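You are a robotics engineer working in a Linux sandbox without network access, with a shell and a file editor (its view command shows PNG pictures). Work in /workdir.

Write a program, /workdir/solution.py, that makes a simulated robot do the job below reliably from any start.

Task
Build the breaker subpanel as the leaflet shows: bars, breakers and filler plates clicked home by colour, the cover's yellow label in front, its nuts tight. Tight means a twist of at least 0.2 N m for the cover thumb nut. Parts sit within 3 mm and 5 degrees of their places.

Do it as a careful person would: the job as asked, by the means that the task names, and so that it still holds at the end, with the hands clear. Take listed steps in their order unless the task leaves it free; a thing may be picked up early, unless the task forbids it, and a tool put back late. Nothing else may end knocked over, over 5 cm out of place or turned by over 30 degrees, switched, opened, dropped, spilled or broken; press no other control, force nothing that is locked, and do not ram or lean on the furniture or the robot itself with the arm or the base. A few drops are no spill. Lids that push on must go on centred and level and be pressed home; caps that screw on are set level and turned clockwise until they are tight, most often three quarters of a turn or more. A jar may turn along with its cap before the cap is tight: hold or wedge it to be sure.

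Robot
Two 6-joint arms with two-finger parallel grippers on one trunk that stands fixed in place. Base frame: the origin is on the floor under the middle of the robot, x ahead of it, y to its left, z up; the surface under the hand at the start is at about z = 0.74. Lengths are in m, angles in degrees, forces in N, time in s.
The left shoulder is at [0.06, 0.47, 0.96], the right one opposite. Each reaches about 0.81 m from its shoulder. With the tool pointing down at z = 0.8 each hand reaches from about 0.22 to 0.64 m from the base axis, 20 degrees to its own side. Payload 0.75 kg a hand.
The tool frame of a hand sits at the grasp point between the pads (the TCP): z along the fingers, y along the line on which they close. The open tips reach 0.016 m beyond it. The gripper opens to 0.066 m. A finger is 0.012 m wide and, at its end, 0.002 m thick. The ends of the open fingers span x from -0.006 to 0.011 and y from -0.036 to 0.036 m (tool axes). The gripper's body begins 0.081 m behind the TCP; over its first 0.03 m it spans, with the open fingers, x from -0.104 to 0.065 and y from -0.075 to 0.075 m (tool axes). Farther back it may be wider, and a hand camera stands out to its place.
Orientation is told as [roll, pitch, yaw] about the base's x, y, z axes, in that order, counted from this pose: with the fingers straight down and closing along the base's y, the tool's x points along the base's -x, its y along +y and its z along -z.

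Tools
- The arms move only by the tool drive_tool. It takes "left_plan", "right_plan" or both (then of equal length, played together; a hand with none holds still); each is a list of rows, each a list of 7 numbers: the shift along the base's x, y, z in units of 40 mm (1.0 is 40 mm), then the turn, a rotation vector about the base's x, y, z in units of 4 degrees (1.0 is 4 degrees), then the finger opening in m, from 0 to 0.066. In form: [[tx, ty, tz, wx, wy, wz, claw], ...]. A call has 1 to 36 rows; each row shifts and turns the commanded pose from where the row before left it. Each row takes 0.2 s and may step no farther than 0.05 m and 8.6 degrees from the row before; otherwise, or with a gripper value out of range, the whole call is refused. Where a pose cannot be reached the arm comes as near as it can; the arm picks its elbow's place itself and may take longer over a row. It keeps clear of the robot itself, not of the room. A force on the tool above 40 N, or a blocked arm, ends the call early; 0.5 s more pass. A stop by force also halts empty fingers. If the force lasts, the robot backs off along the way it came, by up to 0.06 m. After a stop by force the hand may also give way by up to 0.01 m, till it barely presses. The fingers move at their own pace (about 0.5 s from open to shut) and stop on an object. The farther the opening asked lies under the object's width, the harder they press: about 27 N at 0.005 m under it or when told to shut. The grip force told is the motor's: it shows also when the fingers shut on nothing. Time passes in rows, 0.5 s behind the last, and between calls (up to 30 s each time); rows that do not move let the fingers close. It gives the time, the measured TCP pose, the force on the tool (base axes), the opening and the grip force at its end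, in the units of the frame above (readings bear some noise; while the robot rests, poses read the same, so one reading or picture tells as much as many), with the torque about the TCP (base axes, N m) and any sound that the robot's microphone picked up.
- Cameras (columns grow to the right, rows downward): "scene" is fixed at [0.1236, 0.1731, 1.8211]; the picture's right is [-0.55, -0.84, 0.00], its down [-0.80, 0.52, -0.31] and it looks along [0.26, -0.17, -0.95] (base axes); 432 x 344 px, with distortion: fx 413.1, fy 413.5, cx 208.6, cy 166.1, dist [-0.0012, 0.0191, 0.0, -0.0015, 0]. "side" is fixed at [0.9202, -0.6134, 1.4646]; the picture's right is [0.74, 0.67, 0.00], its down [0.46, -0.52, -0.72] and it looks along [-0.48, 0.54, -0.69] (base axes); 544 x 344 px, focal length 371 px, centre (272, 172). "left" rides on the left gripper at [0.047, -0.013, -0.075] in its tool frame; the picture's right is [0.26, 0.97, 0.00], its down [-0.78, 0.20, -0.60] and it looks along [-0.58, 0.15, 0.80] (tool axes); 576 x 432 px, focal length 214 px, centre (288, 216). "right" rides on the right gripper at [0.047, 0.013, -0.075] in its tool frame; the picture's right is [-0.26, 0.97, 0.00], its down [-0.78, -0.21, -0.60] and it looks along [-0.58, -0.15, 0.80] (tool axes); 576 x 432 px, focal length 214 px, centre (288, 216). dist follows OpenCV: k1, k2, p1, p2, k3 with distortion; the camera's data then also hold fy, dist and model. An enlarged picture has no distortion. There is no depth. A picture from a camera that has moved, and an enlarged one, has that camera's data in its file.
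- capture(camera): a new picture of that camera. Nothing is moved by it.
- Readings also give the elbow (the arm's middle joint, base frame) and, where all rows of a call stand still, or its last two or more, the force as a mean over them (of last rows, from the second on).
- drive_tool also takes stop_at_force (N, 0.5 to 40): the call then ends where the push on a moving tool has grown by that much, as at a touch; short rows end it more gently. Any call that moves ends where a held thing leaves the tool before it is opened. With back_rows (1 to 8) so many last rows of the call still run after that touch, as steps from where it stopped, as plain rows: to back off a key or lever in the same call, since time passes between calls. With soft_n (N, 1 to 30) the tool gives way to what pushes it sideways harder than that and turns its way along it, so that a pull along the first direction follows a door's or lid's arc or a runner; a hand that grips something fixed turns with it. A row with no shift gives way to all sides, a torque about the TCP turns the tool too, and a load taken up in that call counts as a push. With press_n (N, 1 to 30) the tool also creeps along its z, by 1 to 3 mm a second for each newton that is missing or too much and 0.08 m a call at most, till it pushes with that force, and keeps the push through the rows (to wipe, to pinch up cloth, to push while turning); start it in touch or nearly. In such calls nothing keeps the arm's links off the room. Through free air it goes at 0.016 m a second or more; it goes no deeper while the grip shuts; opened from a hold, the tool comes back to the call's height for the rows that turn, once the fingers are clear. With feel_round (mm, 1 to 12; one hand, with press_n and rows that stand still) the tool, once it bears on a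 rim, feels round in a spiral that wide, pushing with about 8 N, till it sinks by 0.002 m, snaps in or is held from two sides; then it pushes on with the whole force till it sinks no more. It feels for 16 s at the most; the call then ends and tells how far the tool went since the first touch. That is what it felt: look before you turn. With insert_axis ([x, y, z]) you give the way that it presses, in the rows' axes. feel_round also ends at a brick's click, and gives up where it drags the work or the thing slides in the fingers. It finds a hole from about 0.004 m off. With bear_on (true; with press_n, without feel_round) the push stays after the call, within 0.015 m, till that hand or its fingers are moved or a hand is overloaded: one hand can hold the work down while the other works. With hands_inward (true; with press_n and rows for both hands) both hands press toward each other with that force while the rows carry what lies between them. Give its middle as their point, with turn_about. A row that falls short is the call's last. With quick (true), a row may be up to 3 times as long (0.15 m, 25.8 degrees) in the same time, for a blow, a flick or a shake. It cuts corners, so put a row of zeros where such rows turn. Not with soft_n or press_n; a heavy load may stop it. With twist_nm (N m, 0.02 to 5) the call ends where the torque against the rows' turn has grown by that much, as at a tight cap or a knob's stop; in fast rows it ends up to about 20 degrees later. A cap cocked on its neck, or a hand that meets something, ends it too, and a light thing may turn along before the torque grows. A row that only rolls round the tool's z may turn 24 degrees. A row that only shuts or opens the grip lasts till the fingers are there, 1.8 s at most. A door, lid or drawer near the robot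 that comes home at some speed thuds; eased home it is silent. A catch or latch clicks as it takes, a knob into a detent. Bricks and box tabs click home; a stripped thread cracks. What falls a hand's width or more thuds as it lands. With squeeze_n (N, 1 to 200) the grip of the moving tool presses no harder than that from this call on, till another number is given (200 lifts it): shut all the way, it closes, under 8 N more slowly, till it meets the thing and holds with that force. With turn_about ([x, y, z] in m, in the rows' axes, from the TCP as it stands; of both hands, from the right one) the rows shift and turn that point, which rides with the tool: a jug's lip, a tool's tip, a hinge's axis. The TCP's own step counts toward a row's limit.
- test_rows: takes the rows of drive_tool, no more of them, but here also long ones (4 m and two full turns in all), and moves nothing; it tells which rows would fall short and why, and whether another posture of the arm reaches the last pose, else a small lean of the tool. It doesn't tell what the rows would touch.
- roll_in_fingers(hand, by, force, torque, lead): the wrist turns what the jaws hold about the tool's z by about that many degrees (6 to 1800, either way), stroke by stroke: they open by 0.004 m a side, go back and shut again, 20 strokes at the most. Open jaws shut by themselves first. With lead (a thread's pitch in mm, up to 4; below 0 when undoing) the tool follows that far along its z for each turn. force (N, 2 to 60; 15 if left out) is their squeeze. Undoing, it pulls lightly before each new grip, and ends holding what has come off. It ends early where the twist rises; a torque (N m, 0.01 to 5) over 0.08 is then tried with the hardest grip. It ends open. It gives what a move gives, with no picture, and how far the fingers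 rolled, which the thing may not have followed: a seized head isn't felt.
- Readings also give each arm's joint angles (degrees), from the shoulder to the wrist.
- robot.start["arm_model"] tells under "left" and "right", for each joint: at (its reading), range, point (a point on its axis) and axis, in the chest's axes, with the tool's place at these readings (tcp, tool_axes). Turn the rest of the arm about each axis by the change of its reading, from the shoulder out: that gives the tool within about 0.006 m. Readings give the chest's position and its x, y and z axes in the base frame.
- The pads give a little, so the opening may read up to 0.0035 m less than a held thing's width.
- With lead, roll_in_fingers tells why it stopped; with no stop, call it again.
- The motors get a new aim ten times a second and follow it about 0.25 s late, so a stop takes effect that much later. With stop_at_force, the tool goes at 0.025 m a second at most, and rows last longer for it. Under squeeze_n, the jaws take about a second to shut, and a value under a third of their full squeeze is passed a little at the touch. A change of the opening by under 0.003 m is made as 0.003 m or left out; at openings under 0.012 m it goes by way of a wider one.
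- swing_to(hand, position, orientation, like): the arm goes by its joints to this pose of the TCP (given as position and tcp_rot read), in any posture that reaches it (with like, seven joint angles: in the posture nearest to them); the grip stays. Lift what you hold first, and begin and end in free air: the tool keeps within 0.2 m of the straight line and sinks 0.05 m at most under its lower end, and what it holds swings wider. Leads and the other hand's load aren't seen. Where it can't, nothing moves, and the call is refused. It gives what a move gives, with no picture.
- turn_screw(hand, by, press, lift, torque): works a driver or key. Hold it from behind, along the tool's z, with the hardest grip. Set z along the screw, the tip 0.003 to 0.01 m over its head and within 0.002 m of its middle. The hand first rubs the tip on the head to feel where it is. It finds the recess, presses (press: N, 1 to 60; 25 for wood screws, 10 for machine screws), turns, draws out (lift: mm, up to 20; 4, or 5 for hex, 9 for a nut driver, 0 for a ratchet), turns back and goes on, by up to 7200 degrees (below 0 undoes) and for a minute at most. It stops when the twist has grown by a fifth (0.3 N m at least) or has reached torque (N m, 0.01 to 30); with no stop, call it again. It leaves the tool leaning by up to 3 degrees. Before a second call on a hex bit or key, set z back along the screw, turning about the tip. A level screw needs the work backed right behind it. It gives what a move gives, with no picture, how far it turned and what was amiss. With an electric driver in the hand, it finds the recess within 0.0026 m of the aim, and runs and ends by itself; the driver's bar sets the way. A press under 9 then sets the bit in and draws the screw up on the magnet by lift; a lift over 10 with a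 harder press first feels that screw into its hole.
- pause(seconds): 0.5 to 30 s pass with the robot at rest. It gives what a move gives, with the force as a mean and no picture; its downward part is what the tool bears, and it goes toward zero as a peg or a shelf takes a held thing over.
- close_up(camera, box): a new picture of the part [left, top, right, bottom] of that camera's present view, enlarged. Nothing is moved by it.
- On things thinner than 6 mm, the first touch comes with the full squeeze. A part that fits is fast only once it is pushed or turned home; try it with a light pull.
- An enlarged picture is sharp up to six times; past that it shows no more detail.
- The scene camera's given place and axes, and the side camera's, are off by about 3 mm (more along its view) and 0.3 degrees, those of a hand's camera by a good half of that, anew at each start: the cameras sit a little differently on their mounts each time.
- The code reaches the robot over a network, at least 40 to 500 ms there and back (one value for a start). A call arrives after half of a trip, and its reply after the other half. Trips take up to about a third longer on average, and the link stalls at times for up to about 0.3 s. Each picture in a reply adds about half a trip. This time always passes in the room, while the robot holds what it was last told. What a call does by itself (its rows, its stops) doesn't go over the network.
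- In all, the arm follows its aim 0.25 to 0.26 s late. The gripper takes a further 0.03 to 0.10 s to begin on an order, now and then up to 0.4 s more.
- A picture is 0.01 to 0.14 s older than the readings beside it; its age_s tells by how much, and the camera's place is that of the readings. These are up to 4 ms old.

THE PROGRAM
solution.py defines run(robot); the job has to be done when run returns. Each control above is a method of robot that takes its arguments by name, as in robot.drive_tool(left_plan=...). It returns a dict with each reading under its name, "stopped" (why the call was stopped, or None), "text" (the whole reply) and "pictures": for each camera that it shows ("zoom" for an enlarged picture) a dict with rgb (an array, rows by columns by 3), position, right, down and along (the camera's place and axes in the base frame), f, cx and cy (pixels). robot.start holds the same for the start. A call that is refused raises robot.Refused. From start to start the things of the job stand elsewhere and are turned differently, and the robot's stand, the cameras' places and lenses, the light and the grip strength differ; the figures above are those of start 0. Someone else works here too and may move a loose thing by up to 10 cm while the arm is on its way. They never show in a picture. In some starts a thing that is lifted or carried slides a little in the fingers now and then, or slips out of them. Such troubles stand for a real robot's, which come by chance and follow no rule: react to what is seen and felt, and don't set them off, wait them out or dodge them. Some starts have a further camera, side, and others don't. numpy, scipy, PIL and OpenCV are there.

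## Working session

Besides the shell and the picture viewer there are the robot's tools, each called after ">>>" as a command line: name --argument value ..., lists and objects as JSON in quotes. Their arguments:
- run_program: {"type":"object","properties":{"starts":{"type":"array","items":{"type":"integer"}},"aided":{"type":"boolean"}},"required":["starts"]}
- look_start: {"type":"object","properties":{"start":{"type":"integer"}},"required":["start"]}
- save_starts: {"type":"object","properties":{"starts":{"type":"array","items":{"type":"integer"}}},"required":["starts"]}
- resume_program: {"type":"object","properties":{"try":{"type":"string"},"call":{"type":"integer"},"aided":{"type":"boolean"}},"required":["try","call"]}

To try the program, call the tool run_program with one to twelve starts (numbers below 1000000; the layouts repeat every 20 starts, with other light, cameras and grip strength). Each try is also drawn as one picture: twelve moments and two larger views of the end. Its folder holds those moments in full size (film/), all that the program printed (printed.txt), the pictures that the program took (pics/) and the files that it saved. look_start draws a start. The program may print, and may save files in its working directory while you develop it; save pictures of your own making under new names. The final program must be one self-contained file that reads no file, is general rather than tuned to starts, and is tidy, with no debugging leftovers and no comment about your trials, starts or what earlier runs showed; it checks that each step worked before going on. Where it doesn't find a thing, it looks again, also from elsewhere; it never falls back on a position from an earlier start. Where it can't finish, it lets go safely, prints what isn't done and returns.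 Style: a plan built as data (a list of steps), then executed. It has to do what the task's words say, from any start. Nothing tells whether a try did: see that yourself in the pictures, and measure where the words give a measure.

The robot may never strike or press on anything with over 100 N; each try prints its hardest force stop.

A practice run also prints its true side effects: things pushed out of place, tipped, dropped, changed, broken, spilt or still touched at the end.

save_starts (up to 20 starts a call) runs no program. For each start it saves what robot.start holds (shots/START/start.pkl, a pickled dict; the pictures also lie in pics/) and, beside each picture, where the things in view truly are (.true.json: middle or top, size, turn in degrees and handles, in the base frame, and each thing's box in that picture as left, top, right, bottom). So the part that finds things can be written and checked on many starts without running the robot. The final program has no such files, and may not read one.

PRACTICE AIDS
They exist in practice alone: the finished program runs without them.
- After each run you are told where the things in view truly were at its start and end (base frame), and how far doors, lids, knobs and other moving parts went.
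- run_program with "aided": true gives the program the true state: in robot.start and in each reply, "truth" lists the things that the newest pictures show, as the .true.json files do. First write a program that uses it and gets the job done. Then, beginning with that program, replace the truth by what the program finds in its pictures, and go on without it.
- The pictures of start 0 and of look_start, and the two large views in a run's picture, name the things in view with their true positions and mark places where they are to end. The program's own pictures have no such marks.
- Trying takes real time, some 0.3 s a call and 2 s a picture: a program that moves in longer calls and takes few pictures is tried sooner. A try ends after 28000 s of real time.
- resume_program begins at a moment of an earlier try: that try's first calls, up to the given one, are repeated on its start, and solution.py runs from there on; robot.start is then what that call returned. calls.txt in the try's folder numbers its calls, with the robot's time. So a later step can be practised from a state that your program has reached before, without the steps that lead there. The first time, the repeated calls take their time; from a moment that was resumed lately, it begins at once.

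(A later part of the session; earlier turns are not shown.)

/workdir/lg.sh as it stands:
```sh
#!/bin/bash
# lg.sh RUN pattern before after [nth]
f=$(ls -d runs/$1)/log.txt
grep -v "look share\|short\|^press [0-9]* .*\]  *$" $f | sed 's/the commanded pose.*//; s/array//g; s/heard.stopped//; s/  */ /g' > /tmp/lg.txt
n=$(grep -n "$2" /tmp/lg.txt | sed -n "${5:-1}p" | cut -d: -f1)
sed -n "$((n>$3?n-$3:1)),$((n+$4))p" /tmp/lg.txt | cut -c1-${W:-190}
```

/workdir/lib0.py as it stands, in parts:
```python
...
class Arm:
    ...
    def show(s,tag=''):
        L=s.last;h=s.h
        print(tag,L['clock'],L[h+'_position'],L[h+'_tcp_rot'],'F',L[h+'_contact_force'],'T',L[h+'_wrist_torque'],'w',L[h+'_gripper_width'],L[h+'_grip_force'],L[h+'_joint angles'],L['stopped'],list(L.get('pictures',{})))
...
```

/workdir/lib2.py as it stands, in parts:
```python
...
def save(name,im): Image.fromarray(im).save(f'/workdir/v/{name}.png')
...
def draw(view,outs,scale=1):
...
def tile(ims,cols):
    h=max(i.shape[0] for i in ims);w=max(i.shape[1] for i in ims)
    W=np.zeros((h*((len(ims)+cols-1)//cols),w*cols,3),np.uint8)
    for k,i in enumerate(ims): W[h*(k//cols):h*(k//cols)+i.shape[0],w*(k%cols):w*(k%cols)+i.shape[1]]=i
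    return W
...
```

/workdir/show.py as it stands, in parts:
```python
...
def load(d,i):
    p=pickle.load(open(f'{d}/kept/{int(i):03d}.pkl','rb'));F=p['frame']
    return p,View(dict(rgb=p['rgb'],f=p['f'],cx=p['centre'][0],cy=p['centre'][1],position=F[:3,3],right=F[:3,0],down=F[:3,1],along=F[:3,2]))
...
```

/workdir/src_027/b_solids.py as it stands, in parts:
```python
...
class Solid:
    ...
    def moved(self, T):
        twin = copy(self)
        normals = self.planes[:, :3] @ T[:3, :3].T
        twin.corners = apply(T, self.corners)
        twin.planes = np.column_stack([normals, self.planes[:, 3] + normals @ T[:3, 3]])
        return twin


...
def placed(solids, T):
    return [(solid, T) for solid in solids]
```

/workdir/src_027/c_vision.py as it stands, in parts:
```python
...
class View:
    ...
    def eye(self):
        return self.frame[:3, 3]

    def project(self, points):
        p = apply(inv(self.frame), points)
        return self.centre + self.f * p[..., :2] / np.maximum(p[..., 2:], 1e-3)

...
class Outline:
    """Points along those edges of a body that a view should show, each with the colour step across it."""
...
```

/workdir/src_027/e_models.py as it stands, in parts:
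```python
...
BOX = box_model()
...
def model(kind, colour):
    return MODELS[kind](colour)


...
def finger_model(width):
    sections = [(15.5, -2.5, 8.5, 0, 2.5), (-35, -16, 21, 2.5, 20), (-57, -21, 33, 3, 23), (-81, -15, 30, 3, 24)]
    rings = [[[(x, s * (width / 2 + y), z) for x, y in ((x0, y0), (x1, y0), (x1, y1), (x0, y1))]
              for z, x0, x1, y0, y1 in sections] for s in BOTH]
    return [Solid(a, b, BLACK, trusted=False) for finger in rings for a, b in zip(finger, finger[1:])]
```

```bash
cd /workdir; cat st1.py st2.py; python3 st1.py '027*'; python3 st2.py '027*'
```

```text
import glob,re,sys,collections,numpy as np
np.set_printoptions(precision=1,suppress=True)
R=collections.defaultdict(list)
for d in sorted(sum((glob.glob('runs/'+p) for p in sys.argv[1:]),[])):
    L=open(d+'/log.txt').read().split('\n');cur=None
    for l in L:
        m=re.match(r'HOP (\w+) (\w+) (\w) cost (\S+) (\w+) w (\S+) lean (\d+) (\d+) \[(.*?)\] \[(.*?)\]',l)
        if m: cur=dict(d=d[5:],kind=m[2],hand=m[5],w=m[6],lean=m[8],end=m[10].split(),ev=[]);R[m[2]].append(cur)
        elif l.startswith('HOP') or l.startswith('STROKE'): cur=None
        elif cur is not None:
            m=re.match(r'(lowered|wiggled) \[(.*?)\]',l)
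            if m: cur['ev'].append((m[1][0],np.array(m[2].split(),float)))
            m=re.match(r'press (\d+) .*snap',l)
            if m: cur['ev'].append(('snap',int(m[1])))
            if 'passed its limit' in l and l.startswith('press'): cur['ev'].append(('FORCE',0))
            if l.startswith('PRINT') and 'slipped' not in l: cur['ev'].append((l[6:].split(':')[-1].split(';')[0],0))
for k,v in R.items():
    v=[c for c in v if c['ev'] and c['ev'][0][0]=='l']
    z=np.array([c['ev'][0][1] for c in v]);print(k,len(v),'first lowered z pct',np.percentile(z[:,2],[5,25,50,75,90,95]),'x',np.percentile(z[:,0],[5,50,95]),'y',np.percentile(z[:,1],[5,50,95]),'snap',collections.Counter(e[1] for c in v for e in c['ev'] if e[0]=='snap').most_common())
    for c in v:
        if len(c['ev'])>(1 if k=='nut' else 2) or (k in('breaker','main') and c['ev'][0][1][2]>3.2): print('   ',c['d'],c['hand'],c['w'],'lean',c['lean'],*c['end'][:2],'|',*['%s%s'%(a,b) for a,b in c['ev']][:9])
import glob,re,sys,collections,numpy as np
np.set_printoptions(precision=1,suppress=True,linewidth=200)
V=lambda s:np.array(s.split(),float)
R=collections.defaultdict(list)
for d in sorted(sum((glob.glob('runs/'+p) for p in sys.argv[1:]),[])):
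    L=open(d+'/log.txt').read().split('\n');cur=None
    for i,l in enumerate(L):
        m=re.match(r'HOP (\w+) (\w+) (\w) cost (\S+) (\w+) w (\S+) lean (\d+) (\d+) \[(.*?)\] \[(.*?)\]',l)
        if m: cur=dict(d=d[5:],kind=m[2],hand=m[5],w=m[6],lean=m[8],end=V(m[10]));R[m[2]].append(cur)
        elif l.startswith('HOP') or l.startswith('STROKE'): cur=None
        elif cur is not None and 'low' not in cur:
            m=re.match(r'in hand .*?n (\d+) \[(.*?)\].* at \[(.*?)\]',l)
            if m:
                cur['corr']=V(m[2]);t=re.search(r'TRUE.*?\[(.*?)\].*tilt (\d+)',L[i+1]);cur['err']=V(t[1])-V(m[3]) if t else np.full(3,np.nan);cur['tilt']=t[2] if t else '?';cur['lands']=[]
            m=re.match(r'land \[(.*?)\]',l)
            if m and 'lands' in cur: cur['lands'].append(V(m[1]))
            m=re.match(r'lowered \[(.*?)\]',l)
            if m: cur['low']=V(m[1])
for k,v in R.items():
    v=[c for c in v if 'low' in c and c['low'][2]<15]
    G=collections.defaultdict(list)
    for c in v: G[(c['hand'],c['end'][0])].append(c)
    for g,cs in sorted(G.items()):
        E=np.array([c['err'] for c in cs]);La=np.array([c['lands'][-1] for c in cs]);ok=[c for c in cs if c['low'][2]<(7.5 if k=='nut' else 3)];Lo=np.array([c['low']-c['lands'][-1] for c in ok])
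        print(k,g[0],g[1],len(cs),'true-est',np.nanmean(E,0),np.nanstd(E,0),'land',La.mean(0),La.std(0),'n %.1f'%np.mean([len(c['lands']) for c in cs]),'drift',Lo.mean(0)[:2],Lo.std(0)[:2])
    if k=='nut':
        for c in v:
            if c['end'][0]>0 or c['low'][2]>7.5: print('    ',c['d'],c['hand'],c['lean'],c['end'][:2],'corr',c['corr'],'err',c['err'],'tilt',c['tilt'],'land',c['lands'][-1],'low',c['low'])
bar 22 first lowered z pct [-0.8 -0.2  0.2  0.7  1.1  1.1] x [-0.8  0.2  0.8] y [-0.6 -0.   1.1] snap [(15, 8), (21, 7), (18, 3), (12, 2), (8, 1), (24, 1)]
main 11 first lowered z pct [0.3 0.7 1.  1.4 1.7 1.9] x [0.1 0.5 1.1] y [-1.2 -0.3  0.5] snap [(18, 5), (15, 3), (24, 1), (12, 1), (21, 1)]
breaker 110 first lowered z pct [-0.3  0.1  0.6  0.9  1.3  1.5] x [-0.4  0.6  1.6] y [-0.8 -0.1  0.8] snap [(18, 28), (12, 27), (15, 26), (21, 22), (24, 3), (8, 2), (4, 1), (30, 1)]
    027_start208 left 12 lean 10 -43.0 -52.4 | l[ 0.5 -0.8  4.2] snap15
    027_start209 right 43.4 lean 50 -43.0 -26.2 | l[1.7 1.6 5.4] snap12
    027_start215 left 12 lean 30 43.0 26.2 | l[ 1.2 -0.7  4. ] snap18
nut 53 first lowered z pct [ 4.5  5.   5.8  6.5 12.7 13.7] x [0.  1.1 3. ] y [-1.1  0.4  1.3] snap []
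    027_start215 right 25.6 lean 45 89.0 -134.0 | l[ 3.   0.4 12.9]  it does not go in0
    027_start215 right 25.6 lean 50 89.0 -134.0 | l[ 1.6  0.2 12.4]  it does not go in0
    027_start215 right 25.6 lean 55 89.0 -134.0 | l[ 1.8  1.3 12.5]  it does not go in0
    027_start215 right 25.6 lean 45 89.0 -134.0 | l[ 1.6  0.4 11.5]  it does not go in0
    027_start219 left 25.6 lean 45 89.0 134.0 | l[ 2.5  0.6 12.8]  it does not go in0
    027_start219 left 25.6 lean 40 89.0 134.0 | l[ 3.7 -2.5 15.2]  it does not go in0
    027_start219 left 25.6 lean 45 89.0 134.0 | l[ 3.  -2.1 15.1]  it does not go in0
    027_start219 left 25.6 lean 40 89.0 134.0 | l[ 3.1 -0.1 13.8]  it does not go in0
    027_start219 left 25.6 lean 35 89.0 134.0 | l[ 2.7 -0.  13.7]  it does not go in0
filler 22 first lowered z pct [-0.5 -0.4 -0.1  0.3  0.8  1. ] x [-0.7 -0.1  0.7] y [-0.9  0.   0.8] snap [(18, 11), (15, 7), (12, 3), (24, 1)]
bar left -170.0 2 true-est [nan nan nan] [nan nan nan] land [-0.2 -0.   0.4] [0.2 0.2 0.8] n 1.0 drift [0.6 0.8] [0.2 0.2]
bar left 0.0 9 true-est [nan nan nan] [nan nan nan] land [-0.1  0.   0. ] [0.6 0.6 0.9] n 1.1 drift [ 0.1 -0.2] [0.6 0.6]
bar right -170.0 2 true-est [nan nan nan] [nan nan nan] land [0.2 0.  0.1] [0.1 0.4 1. ] n 1.0 drift [-0.3  0.2] [0.6 0.2]
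bar right 0.0 9 true-est [nan nan nan] [nan nan nan] land [-0.3  0.2 -0. ] [0.5 0.6 0.9] n 1.2 drift [ 0.6 -0. ] [0.7 1.2]
main left 43.0 11 true-est [nan nan nan] [nan nan nan] land [ 0.  -0.2  0.9] [0.7 0.5 0.9] n 2.4 drift [ 0.5 -0. ] [0.8 0.6]
breaker left -43.0 55 true-est [nan nan nan] [nan nan nan] land [ 0.  -0.2  0.4] [0.6 0.5 1.1] n 1.7 drift [0.7 0. ] [0.7 0.8]
breaker left 43.0 30 true-est [nan nan nan] [nan nan nan] land [-0.1  0.1  0.5] [0.6 0.6 1.1] n 1.9 drift [ 0.5 -0.3] [1.  0.6]
breaker right -43.0 11 true-est [nan nan nan] [nan nan nan] land [ 0.2 -0.3 -0.2] [0.5 0.6 0.7] n 1.3 drift [0.5 0.5] [0.6 0.7]
breaker right 43.0 14 true-est [nan nan nan] [nan nan nan] land [ 0.1 -0.  -0.1] [0.5 0.6 0.7] n 1.9 drift [0.7 0.4] [0.6 0.7]
nut left -89.0 9 true-est [nan nan nan] [nan nan nan] land [-0.1  0.4 -0.3] [0.4 0.7 1.1] n 1.0 drift [ 1.1 -0.4] [0.6 0.4]
nut left 89.0 14 true-est [nan nan nan] [nan nan nan] land [-0.1  0.1  0.1] [0.6 0.6 0.8] n 1.1 drift [ 0.8 -0. ] [0.5 0.9]
nut right -89.0 13 true-est [nan nan nan] [nan nan nan] land [-0.2 -0.1  0.1] [0.6 0.6 0.8] n 1.3 drift [1.3 0.8] [0.6 0.7]
nut right 89.0 15 true-est [nan nan nan] [nan nan nan] land [-0.1 -0.  -0. ] [0.4 0.7 0.8] n 1.1 drift [0.7 0.1] [1. 1.]
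     027_start201 right 45 [  89. -134.] corr [ 0.2 -0.1  0.5] err [nan nan nan] tilt ? land [ 0.3 -0.8 -0.5] low [ 0.2 -0.5  6.5]
     027_start201 left 40 [ 89. 134.] corr [0.9 0.8 0.6] err [nan nan nan] tilt ? land [-0.5  0.8 -0.8] low [0.5 0.5 6.5]
     027_start202 right 40 [  89. -134.] corr [1.5 0.5 0. ] err [nan nan nan] tilt ? land [ 0.6  0.3 -0.1] low [ 0.2 -0.7  5.9]
     027_start202 left 30 [ 89. 134.] corr [-0.5  0.2 -0.3] err [nan nan nan] tilt ? land [-0.6 -0.8 -0.7] low [ 1.  -0.2  5.2]
     027_start206 right 20 [  89. -134.] corr [ 0.8  0.8 -1. ] err [nan nan nan] tilt ? land [-0.2 -0.5  0.3] low [0.3 0.4 5.4]
     027_start206 left 20 [ 89. 134.] corr [1.1 0.8 0.6] err [nan nan nan] tilt ? land [-0.9  0.4 -0.2] low [ 0.5 -0.3  5. ]
     027_start207 right 40 [  89. -134.] corr [0.8 0.4 0.6] err [nan nan nan] tilt ? land [-0.6  0.7 -0.3] low [ 0.7 -0.2  6.4]
     027_start207 left 20 [ 89. 134.] corr [ 2.1  1.5 -0. ] err [nan nan nan] tilt ? land [0.4 1.  1.4] low [1.1 1.  6.7]
     027_start208 right 40 [  89. -134.] corr [ 0.5  0.7 -0.1] err [nan nan nan] tilt ? land [-0.8  0.9 -1.5] low [1.3 0.7 5.5]
     027_start208 left 10 [ 89. 134.] corr [1.3 0.7 0.7] err [nan nan nan] tilt ? land [ 1.   0.3 -0.2] low [ 1.4 -0.8  3.4]
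     027_start209 right 20 [  89. -134.] corr [ 1.3 -0.2 -0.8] err [nan nan nan] tilt ? land [-0.4  0.7 -0.1] low [0.9 0.5 4.6]
     027_start209 left 35 [ 89. 134.] corr [-0.8 -0.8 -0.2] err [nan nan nan] tilt ? land [ 0.4  0.6 -0.4] low [0.5 0.8 5.8]
     027_start210 right 30 [  89. -134.] corr [ 1.  -0.3 -0.3] err [nan nan nan] tilt ? land [ 0.5 -1.1  0.4] low [0.9 0.8 5.5]
     027_start210 left 10 [ 89. 134.] corr [-1.  -0.1 -0.2] err [nan nan nan] tilt ? land [ 0.6 -0.3  0.9] low [ 1.1 -0.3  4.8]
     027_start212 right 20 [  89. -134.] corr [ 0.4  0.  -0.5] err [nan nan nan] tilt ? land [0.3 0.9 0.5] low [0.5 0.3 5. ]
     027_start212 left 20 [ 89. 134.] corr [ 2.   0.7 -0.1] err [nan nan nan] tilt ? land [0.4 0.6 1. ] low [0.6 0.4 6.2]
     027_start214 right 20 [  89. -134.] corr [ 1.2 -0.  -1.3] err [nan nan nan] tilt ? land [-0.5 -0.4 -0.1] low [2.2 1.3 6.5]
     027_start214 left 30 [ 89. 134.] corr [ 0.1  0.2 -0.5] err [nan nan nan] tilt ? land [-0.5 -0.1 -0. ] low [0.1 0.6 6.2]
     027_start215 right 45 [  89. -134.] corr [ 0.2 -0.1 -0.1] err [nan nan nan] tilt ? land [0.4 0.3 2.1] low [ 3.   0.4 12.9]
     027_start215 right 50 [  89. -134.] corr [-0.1 -0.5  1.2] err [nan nan nan] tilt ? land [-0.4  0.4 -0.2] low [ 1.6  0.2 12.4]
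     027_start215 right 55 [  89. -134.] corr [-0.1  0.   0.2] err [nan nan nan] tilt ? land [ 0.  -0.9 -0.2] low [ 1.8  1.3 12.5]
     027_start215 right 45 [  89. -134.] corr [-0.3 -0.4 -1.1] err [nan nan nan] tilt ? land [-0.2 -0.6  0.2] low [ 1.6  0.4 11.5]
     027_start215 right 50 [  89. -134.] corr [-0.  -0.4 -0.2] err [nan nan nan] tilt ? land [0.4 0.1 0.8] low [ 0.4 -1.2  6. ]
     027_start215 left 20 [ 89. 134.] corr [ 0.2 -1.6 -0.6] err [nan nan nan] tilt ? land [-0.1  0.7  0.5] low [ 1.4 -0.7  4.3]
     027_start219 right 45 [  89. -134.] corr [ 0.7  0.3 -0.2] err [nan nan nan] tilt ? land [-0.2 -0.7 -1.4] low [-0.3 -0.6  6.3]
     027_start219 left 45 [ 89. 134.] corr [-0.6 -0.9 -0.1] err [nan nan nan] tilt ? land [-0.5 -0.5  0.4] low [ 2.5  0.6 12.8]
     027_start219 left 40 [ 89. 134.] corr [-0.4 -0.9 -0.4] err [nan nan nan] tilt ? land [-0.4 -0.9  0.7] low [ 3.1 -0.1 13.8]
     027_start219 left 35 [ 89. 134.] corr [-0.6 -0.9  0.3] err [nan nan nan] tilt ? land [-0.8 -0.5 -1.4] low [ 2.7 -0.  13.7]
     027_start219 left 50 [ 89. 134.] corr [-0.5 -0.3  0. ] err [nan nan nan] tilt ? land [-0.3 -0.2  0.1] low [0.4 1.8 6.8]
filler left 43.0 2 true-est [nan nan nan] [nan nan nan] land [ 0.5 -0.4  0.9] [0.  0.3 0.6] n 1.5 drift [0.3 0.2] [0.1 0.8]
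filler right -43.0 11 true-est [nan nan nan] [nan nan nan] land [-0.2 -0.1  0.2] [0.3 0.7 0.9] n 1.5 drift [0.1 0.3] [0.5 0.6]
filler right 43.0 9 true-est [nan nan nan] [nan nan nan] land [-0.1 -0.2  0.9] [0.5 0.4 0.7] n 1.4 drift [-0.3 -0. ] [0.5 0.8]/workdir/st2.py:25: RuntimeWarning: Mean of empty slice
  print(k,g[0],g[1],len(cs),'true-est',np.nanmean(E,0),np.nanstd(E,0),'land',La.mean(0),La.std(0),'n %.1f'%np.mean([len(c['lands']) for c in cs]),'drift',Lo.mean(0)[:2],Lo.std(0)[:2])
numpy/lib/_nanfunctions_impl.py:2015: RuntimeWarning: Degrees of freedom <= 0 for slice.
  var = nanvar(a, axis=axis, dtype=dtype, out=out, ddof=ddof,
```

```bash
cd /workdir; cat src/g_hand.py
```

```text
# ---------------------------------------------------------------- one hand: moves and looks in the box's frame

WIDEST = 66.0
PLAY = np.radians([0.11, 0.81, 0.37, 0.15, 0.19, 0.18])
STIFFNESS, ARM_WEIGHT = np.array([72.0, 280, 410, 25, 140, 20]), 11.8
DOUBT = np.concatenate([np.array([8, 8, 5]) * MM, np.radians([1.2, 0.4, 0.6, 2.5, 2, 2.5]),
                        np.array([1.2, 1.2, 2.5]) * MM, np.radians([0.2] * 3)])
LEFT_OVER = np.concatenate([np.full(3, 0.7 * MM), np.radians([0.15] * 3)])


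def moved_to(point, origin):
    """Takes a twist about the origin to the same twist about the point."""
    M = np.eye(6)
    M[:3, 3:] = np.cross(np.eye(3), point - origin).T
    return M


def both(R):
    return np.kron(np.eye(2), R[:3, :3])


def own(twist):
    return nudged(np.eye(4), twist)


def eased(path):
    """The postures of a path after its first, slowing down into the last."""
    return [*path[1:-1], *[path[-2] + (path[-1] - path[-2]) * share for share in (0.6, 0.9, 1)]]


def waypoints(poses, step):
    """Poses along the straight ways through these, at most a step or 8 degrees apart."""
    path = [poses[0]]
    for start, end in zip(poses, poses[1:]):
        way = gap(start, end)
        rows = int(max(np.linalg.norm(way[:3]) / step, np.degrees(np.linalg.norm(way[3:])) / 8)) + 1
        path += [between(start, end, (i + 1) / rows) for i in range(rows)]
    return path


def drive(moves, **options):
    """Drives one hand or both through their joints' aims, a row for each (more where the step is long)."""
    plans = {hand.side + "_plan": [] for hand in moves}
    for aims in zip(*moves.values()):
        steps = []
        for hand, q in zip(moves, aims):
            last, hand.aim, hand.aimed = hand.aim, hand.command(q), q
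            steps.append(gap(last, hand.aim) / np.repeat([0.04, np.radians(4)], 3))
        parts = int(max(max(np.linalg.norm(step[:3]) / 1.22, np.linalg.norm(step[3:]) / 2.14) for step in steps)) + 1
        for hand, plan, step in zip(moves, plans.values(), steps):
            plan += [[*(step / parts).tolist(), hand.opening * MM]] * parts
    for first in range(0, len(plan), 36):
        reading = hand.robot.drive_tool(**{name: plan[first:first + 36] for name, plan in plans.items()}, **options)
        if reading.get("heard") or reading["stopped"] or "out of reach" in reading["text"]: note("   heard/stopped", reading.get("heard"), reading["stopped"], [l[:150] for l in reading['text'].splitlines() if 'reach' in l])  #dev
        for hand in moves:
            hand.reading, hand.sounds = reading, hand.sounds + str(reading.get("heard") or "")
            hand.tracked &= "out of reach" not in reading["text"]
            if reading["stopped"]:
                hand.lose_track()
        if reading["stopped"]:
            return False
    return True


class Hand:
    """An arm with what its camera has taught about it: offsets of its base, its joints and the camera's mount."""

    def __init__(self, robot, side, base):
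        self.robot, self.side, self.base = robot, side, base
        self.chain = Chain(robot.start, side)
        self.reading = robot.start
        self.lens = inv(self.told) @ View(robot.start["pictures"][side]).told
        self.error, self.covariance, self.rest = np.zeros(len(DOUBT)), np.diag(DOUBT ** 2), np.eye(4)
        self.opening, self.sounds, self.burden, self.bias = WIDEST, "", 0.0, np.zeros(6)
        self.shunned = Counter()
        self.lose_track()

    @property
    def told(self):
        axes = Rotation.from_euler("xyz", self.reading[self.side + "_tcp_rot"], degrees=True).as_matrix()
        return pose(self.reading[self.side + "_position"], axes @ DOWN)

    @property
    def width(self):
        return self.reading[self.side + "_gripper_width"] / MM

    @property
    def root(self):
        return shifted(self.base, self.error[:3])

    @property
    def joints(self):
        return self.chain.inverse(self.told) + self.error[3:9]

    @property
    def tool(self):
        return self.forward(self.joints)

    @property
    def camera(self):
        return self.tool @ self.lens @ own(self.error[9:])

    def forward(self, q):
        return self.root @ self.chain.forward(q) @ self.rest

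    def inverse(self, T):
        return self.chain.inverse(inv(self.root) @ T @ inv(self.rest))

    def stretch(self, T):
        return self.chain.stretch(inv(self.root) @ T)

    def jacobian(self, q, point):
        return both(self.root) @ self.chain.jacobian(q, apply(inv(self.root), point))

    # ------------------------------------------------ moving

    def command(self, q):
        """The pose to command for the joints to be aimed at these angles, in spite of their offsets and their sag."""
        tool, axes, points = self.chain.links(q)
        sag = (ARM_WEIGHT * np.cross(axes, points[3] - points) + self.burden * np.cross(axes, tool[:3, 3] - points))[:, 2]
        return self.chain.forward(q - self.error[3:9] + sag / STIFFNESS + self.bias)

    def lose_track(self):
        """At the start and after a stop, the commanded pose can only be guessed from the readings."""
        self.aimed, self.lag, self.tracked = self.joints, np.zeros(6), False
        self.aim = self.command(self.aimed)

    def regain_track(self):
        """Commands the present aim outright: the rows' small steps don't add up exactly."""
        angles = Rotation.from_matrix(self.aim[:3, :3] @ DOWN).as_euler("xyz", degrees=True)
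        try:
            self.reading = self.robot.swing_to(hand=self.side, position=self.aim[:3, 3].tolist(), orientation=angles.tolist(),
                                               like=list(self.reading[self.side + "_joint angles"]))
            self.tracked = not self.reading["stopped"]
        except self.robot.Refused:
            pass

    def ahead(self, postures, free):
        """Aims for these postures, each joint's ahead of it by its friction."""
        aims, last = [], self.joints if free else self.aimed - self.lag
        for q in postures:
            self.lag = np.clip(self.lag + 20 * (q - last), -PLAY, PLAY)
            aims.append(q + self.lag)
            last = q
        return aims

    def play(self, postures, free=True, **options):
        """Goes through these postures. Moves that are `free` of touch teach what the joints fall short by."""
        done = drive({self: self.ahead(postures, free)}, **options)
        if done and free and self.tracked:
            short = self.aimed - self.joints
            if np.abs(short - self.lag).max() > 0.015: note('      short', np.degrees(short - self.lag), 'n', len(postures), 's %.3f' % self.stretch(self.tool), np.degrees(self.bias))  #dev
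            moved = np.abs(self.lag) >= PLAY
            self.bias += 0.1 * np.clip(short - self.lag, -0.01, 0.01) * moved * (self.burden == 0)
            self.lag = np.where(moved, self.lag, np.clip(short, -PLAY, PLAY))
        return done

    def swing(self, start, end):
        """Postures on the way from one to another, joint by joint."""
        poses = [self.forward(q) for q in np.linspace(start, end, 9)]
        steps = np.array([gap(A, B) for A, B in zip(poses, poses[1:])])
        rows = 8 * max(np.linalg.norm(steps[:, :3], axis=1).max() / 0.04,
                       np.degrees(np.linalg.norm(steps[:, 3:], axis=1)).max() / 7.5)
        return np.linspace(start, end, int(rows) + 2)

    def travel(self, T, relief, load=np.zeros((0, 3))):
        """Swings to a tool pose, in an arch if need be. `load` has the corners of what is held, in the tool's frame."""
        self.regain_track()
        points = np.vstack([*gripper_points(WIDEST), load])
        path = self.swing(self.joints, self.inverse(T))
        rooms = [relief.room(apply(self.forward(q), points), 8) for q in path[[0, -1]]]
        for degrees in range(0, 45, 3):
            arch = path - np.outer(np.sqrt(np.abs(np.sin(np.linspace(0, np.pi, len(path))))), np.radians([0, degrees, 0, 0, 0, 0]))
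            if min(relief.room(apply(self.forward(q), points), 8) for q in arch) >= min(0.012, min(rooms) - 2 * MM):
                break
        return self.play(eased(arch))

    def glide(self, *poses, step=0.02, free=True, **options):
        """Goes straight through these tool poses."""
        if free and not self.tracked:
            self.regain_track()
        start = self.tool if free else self.forward(self.aimed - self.lag)
        return self.play(eased([self.inverse(T) for T in waypoints([start, *poses], step)]), free, **options)

    def land(self, T, slack=1.8):
        """Comes down on a tool pose, anew if the tips miss it by over `slack` mm: the joints can't make tiny corrections."""
        aim = T
        for allowance in (1, 1, 1.5, 2):
            if not self.glide(aim):
                return False
            miss = apply(self.tool, TIP) - apply(T, TIP)
            note("land", miss / MM)  #dev
            if np.linalg.norm(miss / MM / slack) < allowance:
                return True
            aim = shifted(aim, -0.5 * np.clip(miss, -3 * MM, 3 * MM))
            self.glide(shifted(aim, Z * 0.02))
        return False

    def grip(self, opening):
        self.opening = opening
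        drive({self: [self.aimed] * 2})

    def ease(self):
        """Takes the push off whatever the tool bears on."""
        self.lag = np.zeros(6)
        drive({self: [self.joints] * 2})

    def press(self, point, forces):
        """Pushes down at a point with one force after another, not letting it drift, till something snaps."""
        rest, trim = self.joints, np.zeros(6)
        slopes = self.jacobian(rest, point)
        for force in forces:
            aim = rest + trim - force * slopes[2] / STIFFNESS + PLAY * [0, 1, 0, 0, 0, 0]
            free = drive({self: [(self.aimed + aim) / 2, aim]})
            drift = slopes @ (self.joints - rest)
            note("press", force, drift[:3] / MM, np.degrees(drift[3:]), "F", np.array(self.reading[self.side + "_contact_force"]), self.sounds, self.reading["stopped"] or "")  #dev
            if "snap" in self.sounds or not free:
                break
            trim -= 0.8 * np.linalg.solve(slopes, drift * [1, 1, 0, 1, 1, 1])
        return "snap" in self.sounds

    # ------------------------------------------------ looking

    def picture(self):
        return View(self.robot.capture(camera=self.side)["pictures"][self.side])

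    def place(self, view):
        """Gives a picture just taken its camera's best known place."""
        view.frame = self.tool @ self.lens @ own(self.error[9:]) @ inv(self.told @ self.lens) @ view.told

    def slopes(self, about):
        """How the camera's pose (a twist about a point) changes with the offsets and with the unexplained rest."""
        camera, tool = self.camera, self.tool
        return np.hstack([np.eye(6, 3), self.jacobian(self.joints, about), moved_to(about, camera[:3, 3]) @ both(camera),
                          moved_to(about, tool[:3, 3]) @ both(tool)])

    def spread(self):
        n = len(DOUBT)
        covariance = np.diag(np.concatenate([np.zeros(n), LEFT_OVER ** 2]))
        covariance[:n, :n] = self.covariance
        return covariance

    def learn(self, slopes, off, noise):
        prior = self.spread()
        gain = prior @ slopes.T @ np.linalg.inv(slopes @ prior @ slopes.T + noise)
        change, n = gain @ off, len(DOUBT)
        self.error, self.rest = self.error + change[:n], own(change[n:])
        self.covariance = (prior - gain @ slopes @ prior)[:n, :n]

    def unsettle(self, shift):
        """Allows for the board having slid and turned on the table: the base and the waist seem to have moved."""
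        ways = np.zeros((len(DOUBT), 3))
        ways[:2, :2] = np.eye(2)
        ways[:4, 2] = np.append(np.cross(Z, apply(self.root, self.chain.shoulder)), 1) / 0.4
        self.covariance = self.covariance + ways @ ways.T * (shift * MM) ** 2

    def register(self, view, solids, others):
        """Fits the box with what is fixed in it to the picture, and learns from that where the hand truly is."""
        self.rest = np.eye(4)
        self.unsettle(0.3)
        self.place(view)
        about = view.eye + view.frame[:3, 2] * 0.15
        slopes = self.slopes(about)
        free = np.linalg.cholesky(slopes @ self.spread() @ slopes.T + np.diag((2 * LEFT_OVER) ** 2))
        found = fit([view], solids, np.eye(4), free, others, about)
        note("   look share %.2f n %d" % (found.share, found.count), (apply(found.T, about) - about) / MM)  #dev
        good = found.share > 0.45 and found.count > 60
        if good:
            off = np.concatenate([apply(inv(found.T), about) - about, -rotvec(found.T)])
            self.learn(slopes, off, 0.3 * found.covariance)
            self.place(view)
        return good
```

```bash
cd /workdir; for d in runs/027* runs/026*; do echo -n "$(basename $d) "; grep "RESULT steel" $d/log.txt | cut -c19- | tr '\n' ' ' | sed 's/  */ /g'; echo " miss $(grep -c 'nut: it does not go in' $d/log.txt)"; done; python3 st2.py '026*' '024*' 2>/dev/null | grep -A60 "^nut" | grep -v "^filler" | cut -c1-190 | head -70
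```

```text
027_start201  [-0.7 -0.7 0.2] [-0.1 0.0 -0.0] [-0.4 -1.1 -0.4] [0.1 0.1 0.3]  miss 0
027_start202  [-0.7 0.0 -0.2] [-0.5 -0.1 -0.2] [-0.6 0.1 -0.4] [0.0 0.1 0.0]  miss 0
027_start205  miss 0
027_start206  [-0.1 -0.3 -0.5] [-0.1 0.2 0.1] [ 0.3 -0.5 -1.3] [-0.4 -0.2 0.0]  miss 0
027_start207  [-0.9 -1.0 0.0] [-0.3 -0.3 -0.2] [-0.7 -1.3 -0.6] [-0.1 -0.2 -0.0]  miss 0
027_start208  [-0.6 -0.6 -1.1] [ 0.5 -0.4 0.0] [-0.6 -0.9 -0.2] [0.1 0.2 0.1]  miss 0
027_start209  [ 0.2 -0.2 0.5] [-0.3 -0.0 -0.7] [ 0.7 -0.1 -1.3] [-0.4 -0.1 -0.6]  miss 0
027_start210  [-0.8 -0.4 -0.1] [-0.3 -0.1 -0.4] [-0.5 -0.0 -0.8] [ 0.2 -0.2 -0.0]  miss 0
027_start212  [ 0.1 -0.3 -1.0] [ 0.3 -0.3 0.0] [ 0.1 -0.2 -1.2] [-0.3 -0.3 -0.3]  miss 0
027_start214  [-0.4 -1.0 -1.1] [-0.5 -1.2 -0.2] [-0.8 -0.5 -1.7] [-0.4 -0.2 -0.1]  miss 0
027_start215  [ 0.6 0.6 -0.6] [0.2 0.1 0.2] [ 0.9 0.8 -0.0] [0.2 0.2 0.5]  miss 4
027_start219  [-0.4 -0.8 -0.1] [-0.1 0.1 -0.3] [-0.6 -1.3 -0.3] [ 0.2 -0.1 0.1]  miss 5
026_start121  miss 0
026_start122  miss 0
026_start123  miss 0
026_start125  [0.4 0.6 0.1] [-0.2 -0.1 -0.6] [ 0.8 0.5 -1.2] [-0.4 -0.3 -0.7]  miss 0
026_start126  miss 0
026_start128  miss 0
026_start129  [-0.4 -0.3 -0.7] [ 0.0 -0.2 -0.0] [-0.8 -0.4 -0.8] [-0.1 -0.2 0.0]  miss 0
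026_start131  miss 0
026_start134  [ 1.2 -0.9 -2.6] [-0.2 -1.0 -0.1] [ 0.3 -0.1 -0.7] [-0.6 -0.2 -0.1]  miss 1
026_start135  [-0.6 -0.3 -0.9] [0.6 0.8 0.0] [ 2.2 1.1 -2.2] [ 0.2 -0.5 -0.4]  miss 0
026_start137  [-0.1 1.0 0.5] [-0.4 -0.4 0.0] [ 0.2 0.9 -1.0] [ 0.3 -0.7 0.2]  miss 0
026_start138  miss 0
nut left -89.0 8 true-est [-0.8 -0.   7.3] [1.3 0.7 2.5] land [-0.1  0.1 -0.1] [0.6 0.4 0.7] n 1.1 drift [ 1.3 -0.6] [0.6 0.7]
nut left 89.0 13 true-est [-1.1  0.   5.5] [1.1 1.3 3.7] land [-0.1  0.1  0.1] [0.8 0.7 0.8] n 1.5 drift [ 1.4 -0.3] [0.6 0.9]
nut right -89.0 24 true-est [-0.7 -0.4  4.8] [0.7 0.8 3.7] land [ 0.2 -0.1  0.3] [0.7 0.6 0.6] n 1.1 drift [1.  0.5] [0.8 0.8]
nut right 89.0 16 true-est [-0.6  0.   5.1] [1.4 1.1 3.5] land [-0.3 -0.1  0.3] [0.7 0.6 0.9] n 1.2 drift [1.6 0.4] [1.1 0.7]
     024_start101 right 45 [  89. -134.] corr [-0.   0.4 -1. ] err [-0.6  0.2  7.4] tilt 0 land [-0.7  0.5  0.7] low [ 3.   2.8 10.7]
     024_start101 left 40 [ 89. 134.] corr [ 0.7  1.1 -0.1] err [nan nan nan] tilt ? land [ 0.2 -0.6  0.7] low [ 3.4 -2.  13.1]
     024_start104 right 30 [-89. 134.] corr [0.2 0.1 0.1] err [-1.3 -0.8  8.4] tilt 0 land [-1.2  1.2  0.8] low [ 2.   5.6 13.3]
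     024_start104 right 10 [  89. -134.] corr [-0.1  0.2 -0.2] err [ 0.2 -0.9  8.9] tilt 0 land [ 0.3 -0.4  1.2] low [0.6 0.3 5. ]
     024_start104 left 30 [ 89. 134.] corr [1.3 0.5 0.6] err [nan nan nan] tilt ? land [-0.8  0.5 -1.5] low [ 0.5 -0.1  6.1]
     024_start105 right 30 [  89. -134.] corr [ 0.7 -0.4 -0.1] err [-0.8  2.3  7.3] tilt 0 land [-0.  -0.6  0.2] low [ 1.  -0.6  6.3]
     024_start105 left 40 [ 89. 134.] corr [-0.4 -0.5 -0.8] err [-1.6  1.4  7.4] tilt 1 land [-0.7 -0.8 -0.5] low [0.2 0.  5.7]
     024_start107 right 40 [  89. -134.] corr [ 0.6 -0.4 -0.4] err [nan nan nan] tilt ? land [ 0.3 -0.7  1.2] low [2.9 1.4 7.1]
     024_start107 left 20 [ 89. 134.] corr [-0.4 -0.8 -0.4] err [nan nan nan] tilt ? land [-0.6  1.3 -1. ] low [ 1.2 -0.2  5.2]
     024_start108 right 40 [  89. -134.] corr [ 0.4 -0.2  0.5] err [nan nan nan] tilt ? land [-0.7 -0.9 -1.5] low [ 2.3 -0.2  5.5]
     024_start108 left 10 [ 89. 134.] corr [ 0.5  0.5 -0.3] err [ 0.3 -0.5  8.5] tilt 0 land [0.6 0.3 0.8] low [ 0.6 -0.9  4.4]
     024_start110 right 30 [  89. -134.] corr [ 1.1  0.3 -0.3] err [ 1.6 -1.1  7.5] tilt 0 land [0.6 0.6 1.5] low [ 3.1  2.2 11. ]
     024_start110 left 20 [ 89. 134.] corr [-0.6 -1.3 -0.2] err [nan nan nan] tilt ? land [0.3 0.8 0.9] low [1.7 0.2 4.8]
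     024_start112 right 20 [  89. -134.] corr [ 1.1  0.  -0.4] err [ 0.2 -1.1  8.6] tilt 0 land [0.5 0.2 1.8] low [0.9 0.1 5.5]
     024_start112 left 20 [ 89. 134.] corr [-0.9 -0.6 -0.8] err [nan nan nan] tilt ? land [1.2 0.5 0.3] low [ 3.  -1.1  6.5]
     024_start113 right 50 [-89. 134.] corr [-0.2  0.4  0. ] err [-0.1  0.8  6.7] tilt 0 land [-0.3 -0.6 -0.2] low [ 1.7  2.4 10.6]
     024_start113 right 30 [  89. -134.] corr [ 0.4  0.5 -0.2] err [nan nan nan] tilt ? land [-0.6  0.4  0.2] low [0.8 0.6 5.1]
     024_start113 left 35 [ 89. 134.] corr [1.6 1.1 0.9] err [nan nan nan] tilt ? land [-1.7  0.8  0.5] low [0.7 0.4 6.3]
     024_start115 right 10 [ -89. -134.] corr [-0.3  0.3 -0.7] err [nan nan nan] tilt ? land [0.9 0.4 1.2] low [ 2.7  0.8 10.9]
     024_start115 right 45 [  89. -134.] corr [-0.  -0.2 -0.7] err [-2.3 -1.3  7.2] tilt 1 land [-1.6  1.1  0. ] low [2.1 0.9 4.8]
     024_start115 left 20 [ 89. 134.] corr [-0.2 -1.7 -0.6] err [ 0.  -2.   9.4] tilt 0 land [ 0.2 -0.3 -0.1] low [ 1.5 -0.3  4.5]
     024_start117 right 20 [  89. -134.] corr [0.2 0.2 0.1] err [-0.4  0.8  7.2] tilt 0 land [-0.4  0.4  0.3] low [ 0.6 -0.4  5.9]
     024_start117 left 30 [ 89. 134.] corr [ 0.8  1.4 -0.4] err [nan nan nan] tilt ? land [-0.3  0.2 -0.9] low [ 0.8 -0.4  5.3]
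     024_start119 right 45 [  89. -134.] corr [-0.4  0.3 -3. ] err [nan nan nan] tilt ? land [-0.9 -0.8 -0.5] low [-0.2  0.3  6.2]
     024_start119 left 40 [ 89. 134.] corr [1.1 0.6 0.6] err [nan nan nan] tilt ? land [0.9 0.7 0.6] low [ 4.7 -1.1 13.7]
     026_start125 right 30 [  89. -134.] corr [ 0.5 -0.6 -0.8] err [-2.1  1.7  0.8] tilt 0 land [ 0.3 -0.4 -0.1] low [ 1.2 -0.1  5.6]
     026_start125 left 35 [ 89. 134.] corr [-0.3 -1.5 -0.8] err [-2.7  1.4  0.3] tilt 1 land [-0.6 -0.7  0.6] low [0.5 0.3 5.8]
     026_start129 right 35 [  89. -134.] corr [0.3 0.3 0.1] err [-0.9 -0.3  0.4] tilt 0 land [ 0.1 -0.4  1.4] low [1.4 0.3 5.6]
     026_start134 right 20 [  89. -134.] corr [ 0.2  0.  -3.2] err [ 1.1  0.3 -0.1] tilt 0 land [-0.  -0.4 -0.2] low [ 4.   2.  10.7]
     026_start135 right 50 [  89. -134.] corr [ 0.5 -0.2  0.9] err [-3.1 -0.6  1.3] tilt 1 land [-0.7 -0.4 -0.9] low [ 2.2 -0.4  5.3]
     026_start135 left 30 [ 89. 134.] corr [ 0.  -0.3 -0.2] err [-1.6 -0.3  1.9] tilt 1 land [ 0.1 -0.9  0.9] low [2.1 0.1 5.3]
     026_start137 right 20 [  89. -134.] corr [ 0.5  0.9 -0.4] err [nan nan nan] tilt ? land [-1.6 -0.6 -0.2] low [ 0.3 -0.6  6.1]
```

```bash
cd /workdir; W=150 ./lg.sh '027*219' 'does not go in' 22 60 | grep -v "^$"; cat show.py
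```

```text
land [ 1.1 -0.4 0.3]
gripped 24.1 expected 25.6
 [pic 96 t 2125]
in hand share 0.80 0.86 n 27 [ 0.9 0.2 -0.3] [-0.0 0.2 0.1] at [-173.3 -80.6 28.7] tilt 0 w 24.1
set [ 0.7 -0.0 0.2]
 [pic 97 t 2133]
sight silver nut share 0.96 n 34 like 0.81 [ 0.3 0.0 -0.5] [-0.0 0.0 -0.0]
HOP silver nut U cost 17 left w 25.6 lean 45 45 [-174.7 -80.0 -0.5] [ 89.0 134.0 55.0] t 1637.7
 [pic 98 t 2153]
sight silver nut share 0.90 n 35 like 0.75 [ 1.6 2.3 -1.5] [0.1 0.1 0.0]
land [-0.3 0.6 -1.1]
gripped 24.1 expected 25.6
 [pic 99 t 2164]
in hand share 0.70 0.71 n 26 [-0.6 -0.9 -0.1] [ 0.6 -0.2 -0.2] at [ 86.2 133.3 94.4] tilt 1 w 24.1
land [-0.5 -0.5 0.4]
lowered [ 2.5 0.6 12.8] [-0.5 -0.7 0.1]
 [pic 100 t 2181]
in hand share 0.53 0.64 n 27 [ 0.3 -0.8 -0.4] [7.5 0.1 1.6] at [ 1.3 197.5 27.6] tilt 7 w 24.1
set [ 1.4 -0.4 1.0]
 [pic 101 t 2188]
sight silver nut share 0.74 n 35 like 0.68 [2.2 1.4 0.8] [-0.1 -0.0 -0.0]
PRINT silver nut: it does not go in
follow 0.79 [-0.9 -0.4 0.0] [-0.0 0.0 0.0]
stock: searched [] found [] have 20
[stock 1 t 2197]
HOP silver nut U cost 19 left w 25.6 lean 40 40 [ 1.1 201.5 0.8] [ 89.0 134.0 55.0] t 2197.1
 [pic 102 t 2211]
sight silver nut share 0.82 n 35 like 0.66 [ 0.3 1.2 -0.3] [ 0.0 0.0 -0.0]
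land [ 1.1 -1.0 1.9]
land [-1.0 0.2 -1.3]
gripped 24.8 expected 25.6
 [pic 103 t 2224]
in hand share 0.76 0.74 n 29 [-0.6 -0.8 -0.3] [ 0.9 -0.7 -0.1] at [ 89.0 134.6 99.3] tilt 2 w 24.8
land [-0.3 -0.4 1.6]
lowered [ 3.7 -2.5 15.2] [-0.8 -1.2 -0.1]
 [pic 104 t 2239]
in hand share 0.77 0.78 n 34 [-0.1 -0.6 0.3] [ 1.0 -0.2 -0.2] at [-144.3 -81.4 28.1] tilt 1 w 24.8
set [-0.6 -0.2 -0.1]
 [pic 105 t 2247]
sight silver nut share 0.92 n 35 like 0.72 [-3.3 0.1 -1.4] [0.1 0.1 0.0]
PRINT silver nut: it does not go in
follow 0.79 [ 0.1 -0.0 0.0] [-0.0 0.0 0.0]
stock: searched [] found [] have 20
[stock 2 t 2258]
HOP silver nut U cost 21 left w 25.6 lean 45 45 [-148.0 -81.8 -1.4] [ 89.0 134.0 55.0] t 2258.1
 [pic 106 t 2276]
sight silver nut share 0.93 n 35 like 0.72 [-0.5 1.7 -0.5] [0.0 0.1 0.0]
land [-0.0 -0.5 1.5]
gripped 24.8 expected 25.6
 [pic 107 t 2287]
in hand share 0.72 0.74 n 26 [-0.1 -1.8 -0.6] [0.4 0.1 0.1] at [ 89.9 133.8 94.7] tilt 1 w 24.8
land [-0.6 -0.4 -1.3]
lowered [ 3.0 -2.1 15.1] [-0.6 -1.1 -0.2]
 [pic 108 t 2303]
in hand share 0.63 0.65 n 31 [ 0.6 -0.4 -0.3] [ 4.6 -0.5 -0.1] at [ 3.2 198.2 29.5] tilt 5 w 24.8
set [1.6 0.3 1.6]
 [pic 109 t 2310]
sight silver nut share 0.78 n 35 like 0.66 [ 0.9 -0.2 0.7] [-0.0 0.0 -0.0]
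PRINT silver nut: it does not go in
follow 0.79 [ 0.0 -0.0 0.0] [-0.0 0.0 -0.0]
stock: searched [] found [] have 20
[stock 3 t 2319]
HOP silver nut U cost 22 left w 25.6 lean 40 40 [ 1.6 199.3 0.7] [ 89.0 134.0 55.0] t 2319.4
 [pic 110 t 2333]
sight silver nut share 0.82 n 36 like 0.67 [-1.2 1.4 -0.4] [ 0.0 0.0 -0.0]
land [ 0.3 0.7 -0.1]
gripped 24.5 expected 25.6
 [pic 111 t 2343]
in hand share 0.77 0.78 n 30 [-0.4 -0.9 -0.4] [ 0.7 -0.2 -0.1] at [ 88.2 133.6 95.5] tilt 1 w 24.5
land [-0.4 -0.9 0.7]
lowered [ 3.1 -0.1 13.8] [-0.5 -1.0 0.1]
 [pic 112 t 2359]
in hand share 0.63 0.74 n 33 [-0.8 0.6 0.2] [ 6.8 4.1 -2.3] at [-145.0 -79.7 27.2] tilt 8 w 24.1
set [ 1.0 1.4 -1.8]
 [pic 113 t 2366]
sight silver nut share 0.91 n 36 like 0.69 [-0.7 1.6 -1.8] [ 0.1 0.0 -0.0]
PRINT silver nut: it does not go in
follow 0.79 [ 0.1 -0.0 0.0] [-0.0 0.0 -0.0]
stock: searched [] found [] have 20
"""show.py RUNDIR cols scale idx... : kept pictures with the fitted outlines"""
import sys,glob
exec(''.join(open(f).read() for f in sorted(glob.glob('/workdir/src/*.py'))))
import pickle
from PIL import Image
src=open('/workdir/lib2.py').read();exec(src[src.index('def draw'):src.index('OFF=')])
def load(d,i):
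    p=pickle.load(open(f'{d}/kept/{int(i):03d}.pkl','rb'));F=p['frame']
    return p,View(dict(rgb=p['rgb'],f=p['f'],cx=p['centre'][0],cy=p['centre'][1],position=F[:3,3],right=F[:3,0],down=F[:3,1],along=F[:3,2]))
if __name__=='__main__':
    d=glob.glob('/workdir/runs/'+sys.argv[1])[0];ims=[];sc=float(sys.argv[3])
    for i in sys.argv[4:]:
        p,v=load(d,i);fing=placed(finger_model(p['width']),p['tool'])
        outs=[Outline(v,model(k,c),T,fing+placed(BOX+BENCH,np.eye(4)),4) for k,c,T in p['fits'][-1:]] or [Outline(v,BOX,np.eye(4),fing+[s for k,c,T,h in p['parts'] for s in placed(model(k,c),T)])]
        im=draw(v,outs,sc);cv2.putText(im,str(i),(5,20),0,.7,(255,255,0),2);ims.append(im)
    Image.fromarray(tile(ims,int(sys.argv[2]))).save('/workdir/v/m.png')
```

```bash
cd /workdir; cat > t45.py <<'E'
exec(open('/workdir/show.py').read().split("if __name__")[0])
d=glob.glob('/workdir/runs/'+sys.argv[1])[0];ims=[]
for i in sys.argv[2:]:
    p,v=load(d,i);fing=placed(finger_model(p['width']),p['tool'])
    k,c,T=p['fits'][-1];home=[s.moved(Tp) for kk,cc,Tp,h in p['parts'] if h for s in model(kk,cc)]
    outs=[Outline(v,model(k,c),T,fing,3),Outline(v,BOX+home,np.eye(4),fing+placed(model(k,c),T),3)]
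    im=draw(v,outs,3);cx,cy=(v.project(T[:3,3]-Z*.015)*3).astype(int)
    x0=np.clip(cx-390,0,im.shape[1]-780);y0=np.clip(cy-330,0,im.shape[0]-660)
    im=np.ascontiguousarray(im[y0:y0+660,x0:x0+780]);cv2.putText(im,str(i),(5,20),0,.7,(255,255,0),2);ims.append(im)
Image.fromarray(tile(ims,2)).save('/workdir/v/m.png')
E
python3 t45.py '027*219' 99 103 107 111
```

```text
(no output)
```

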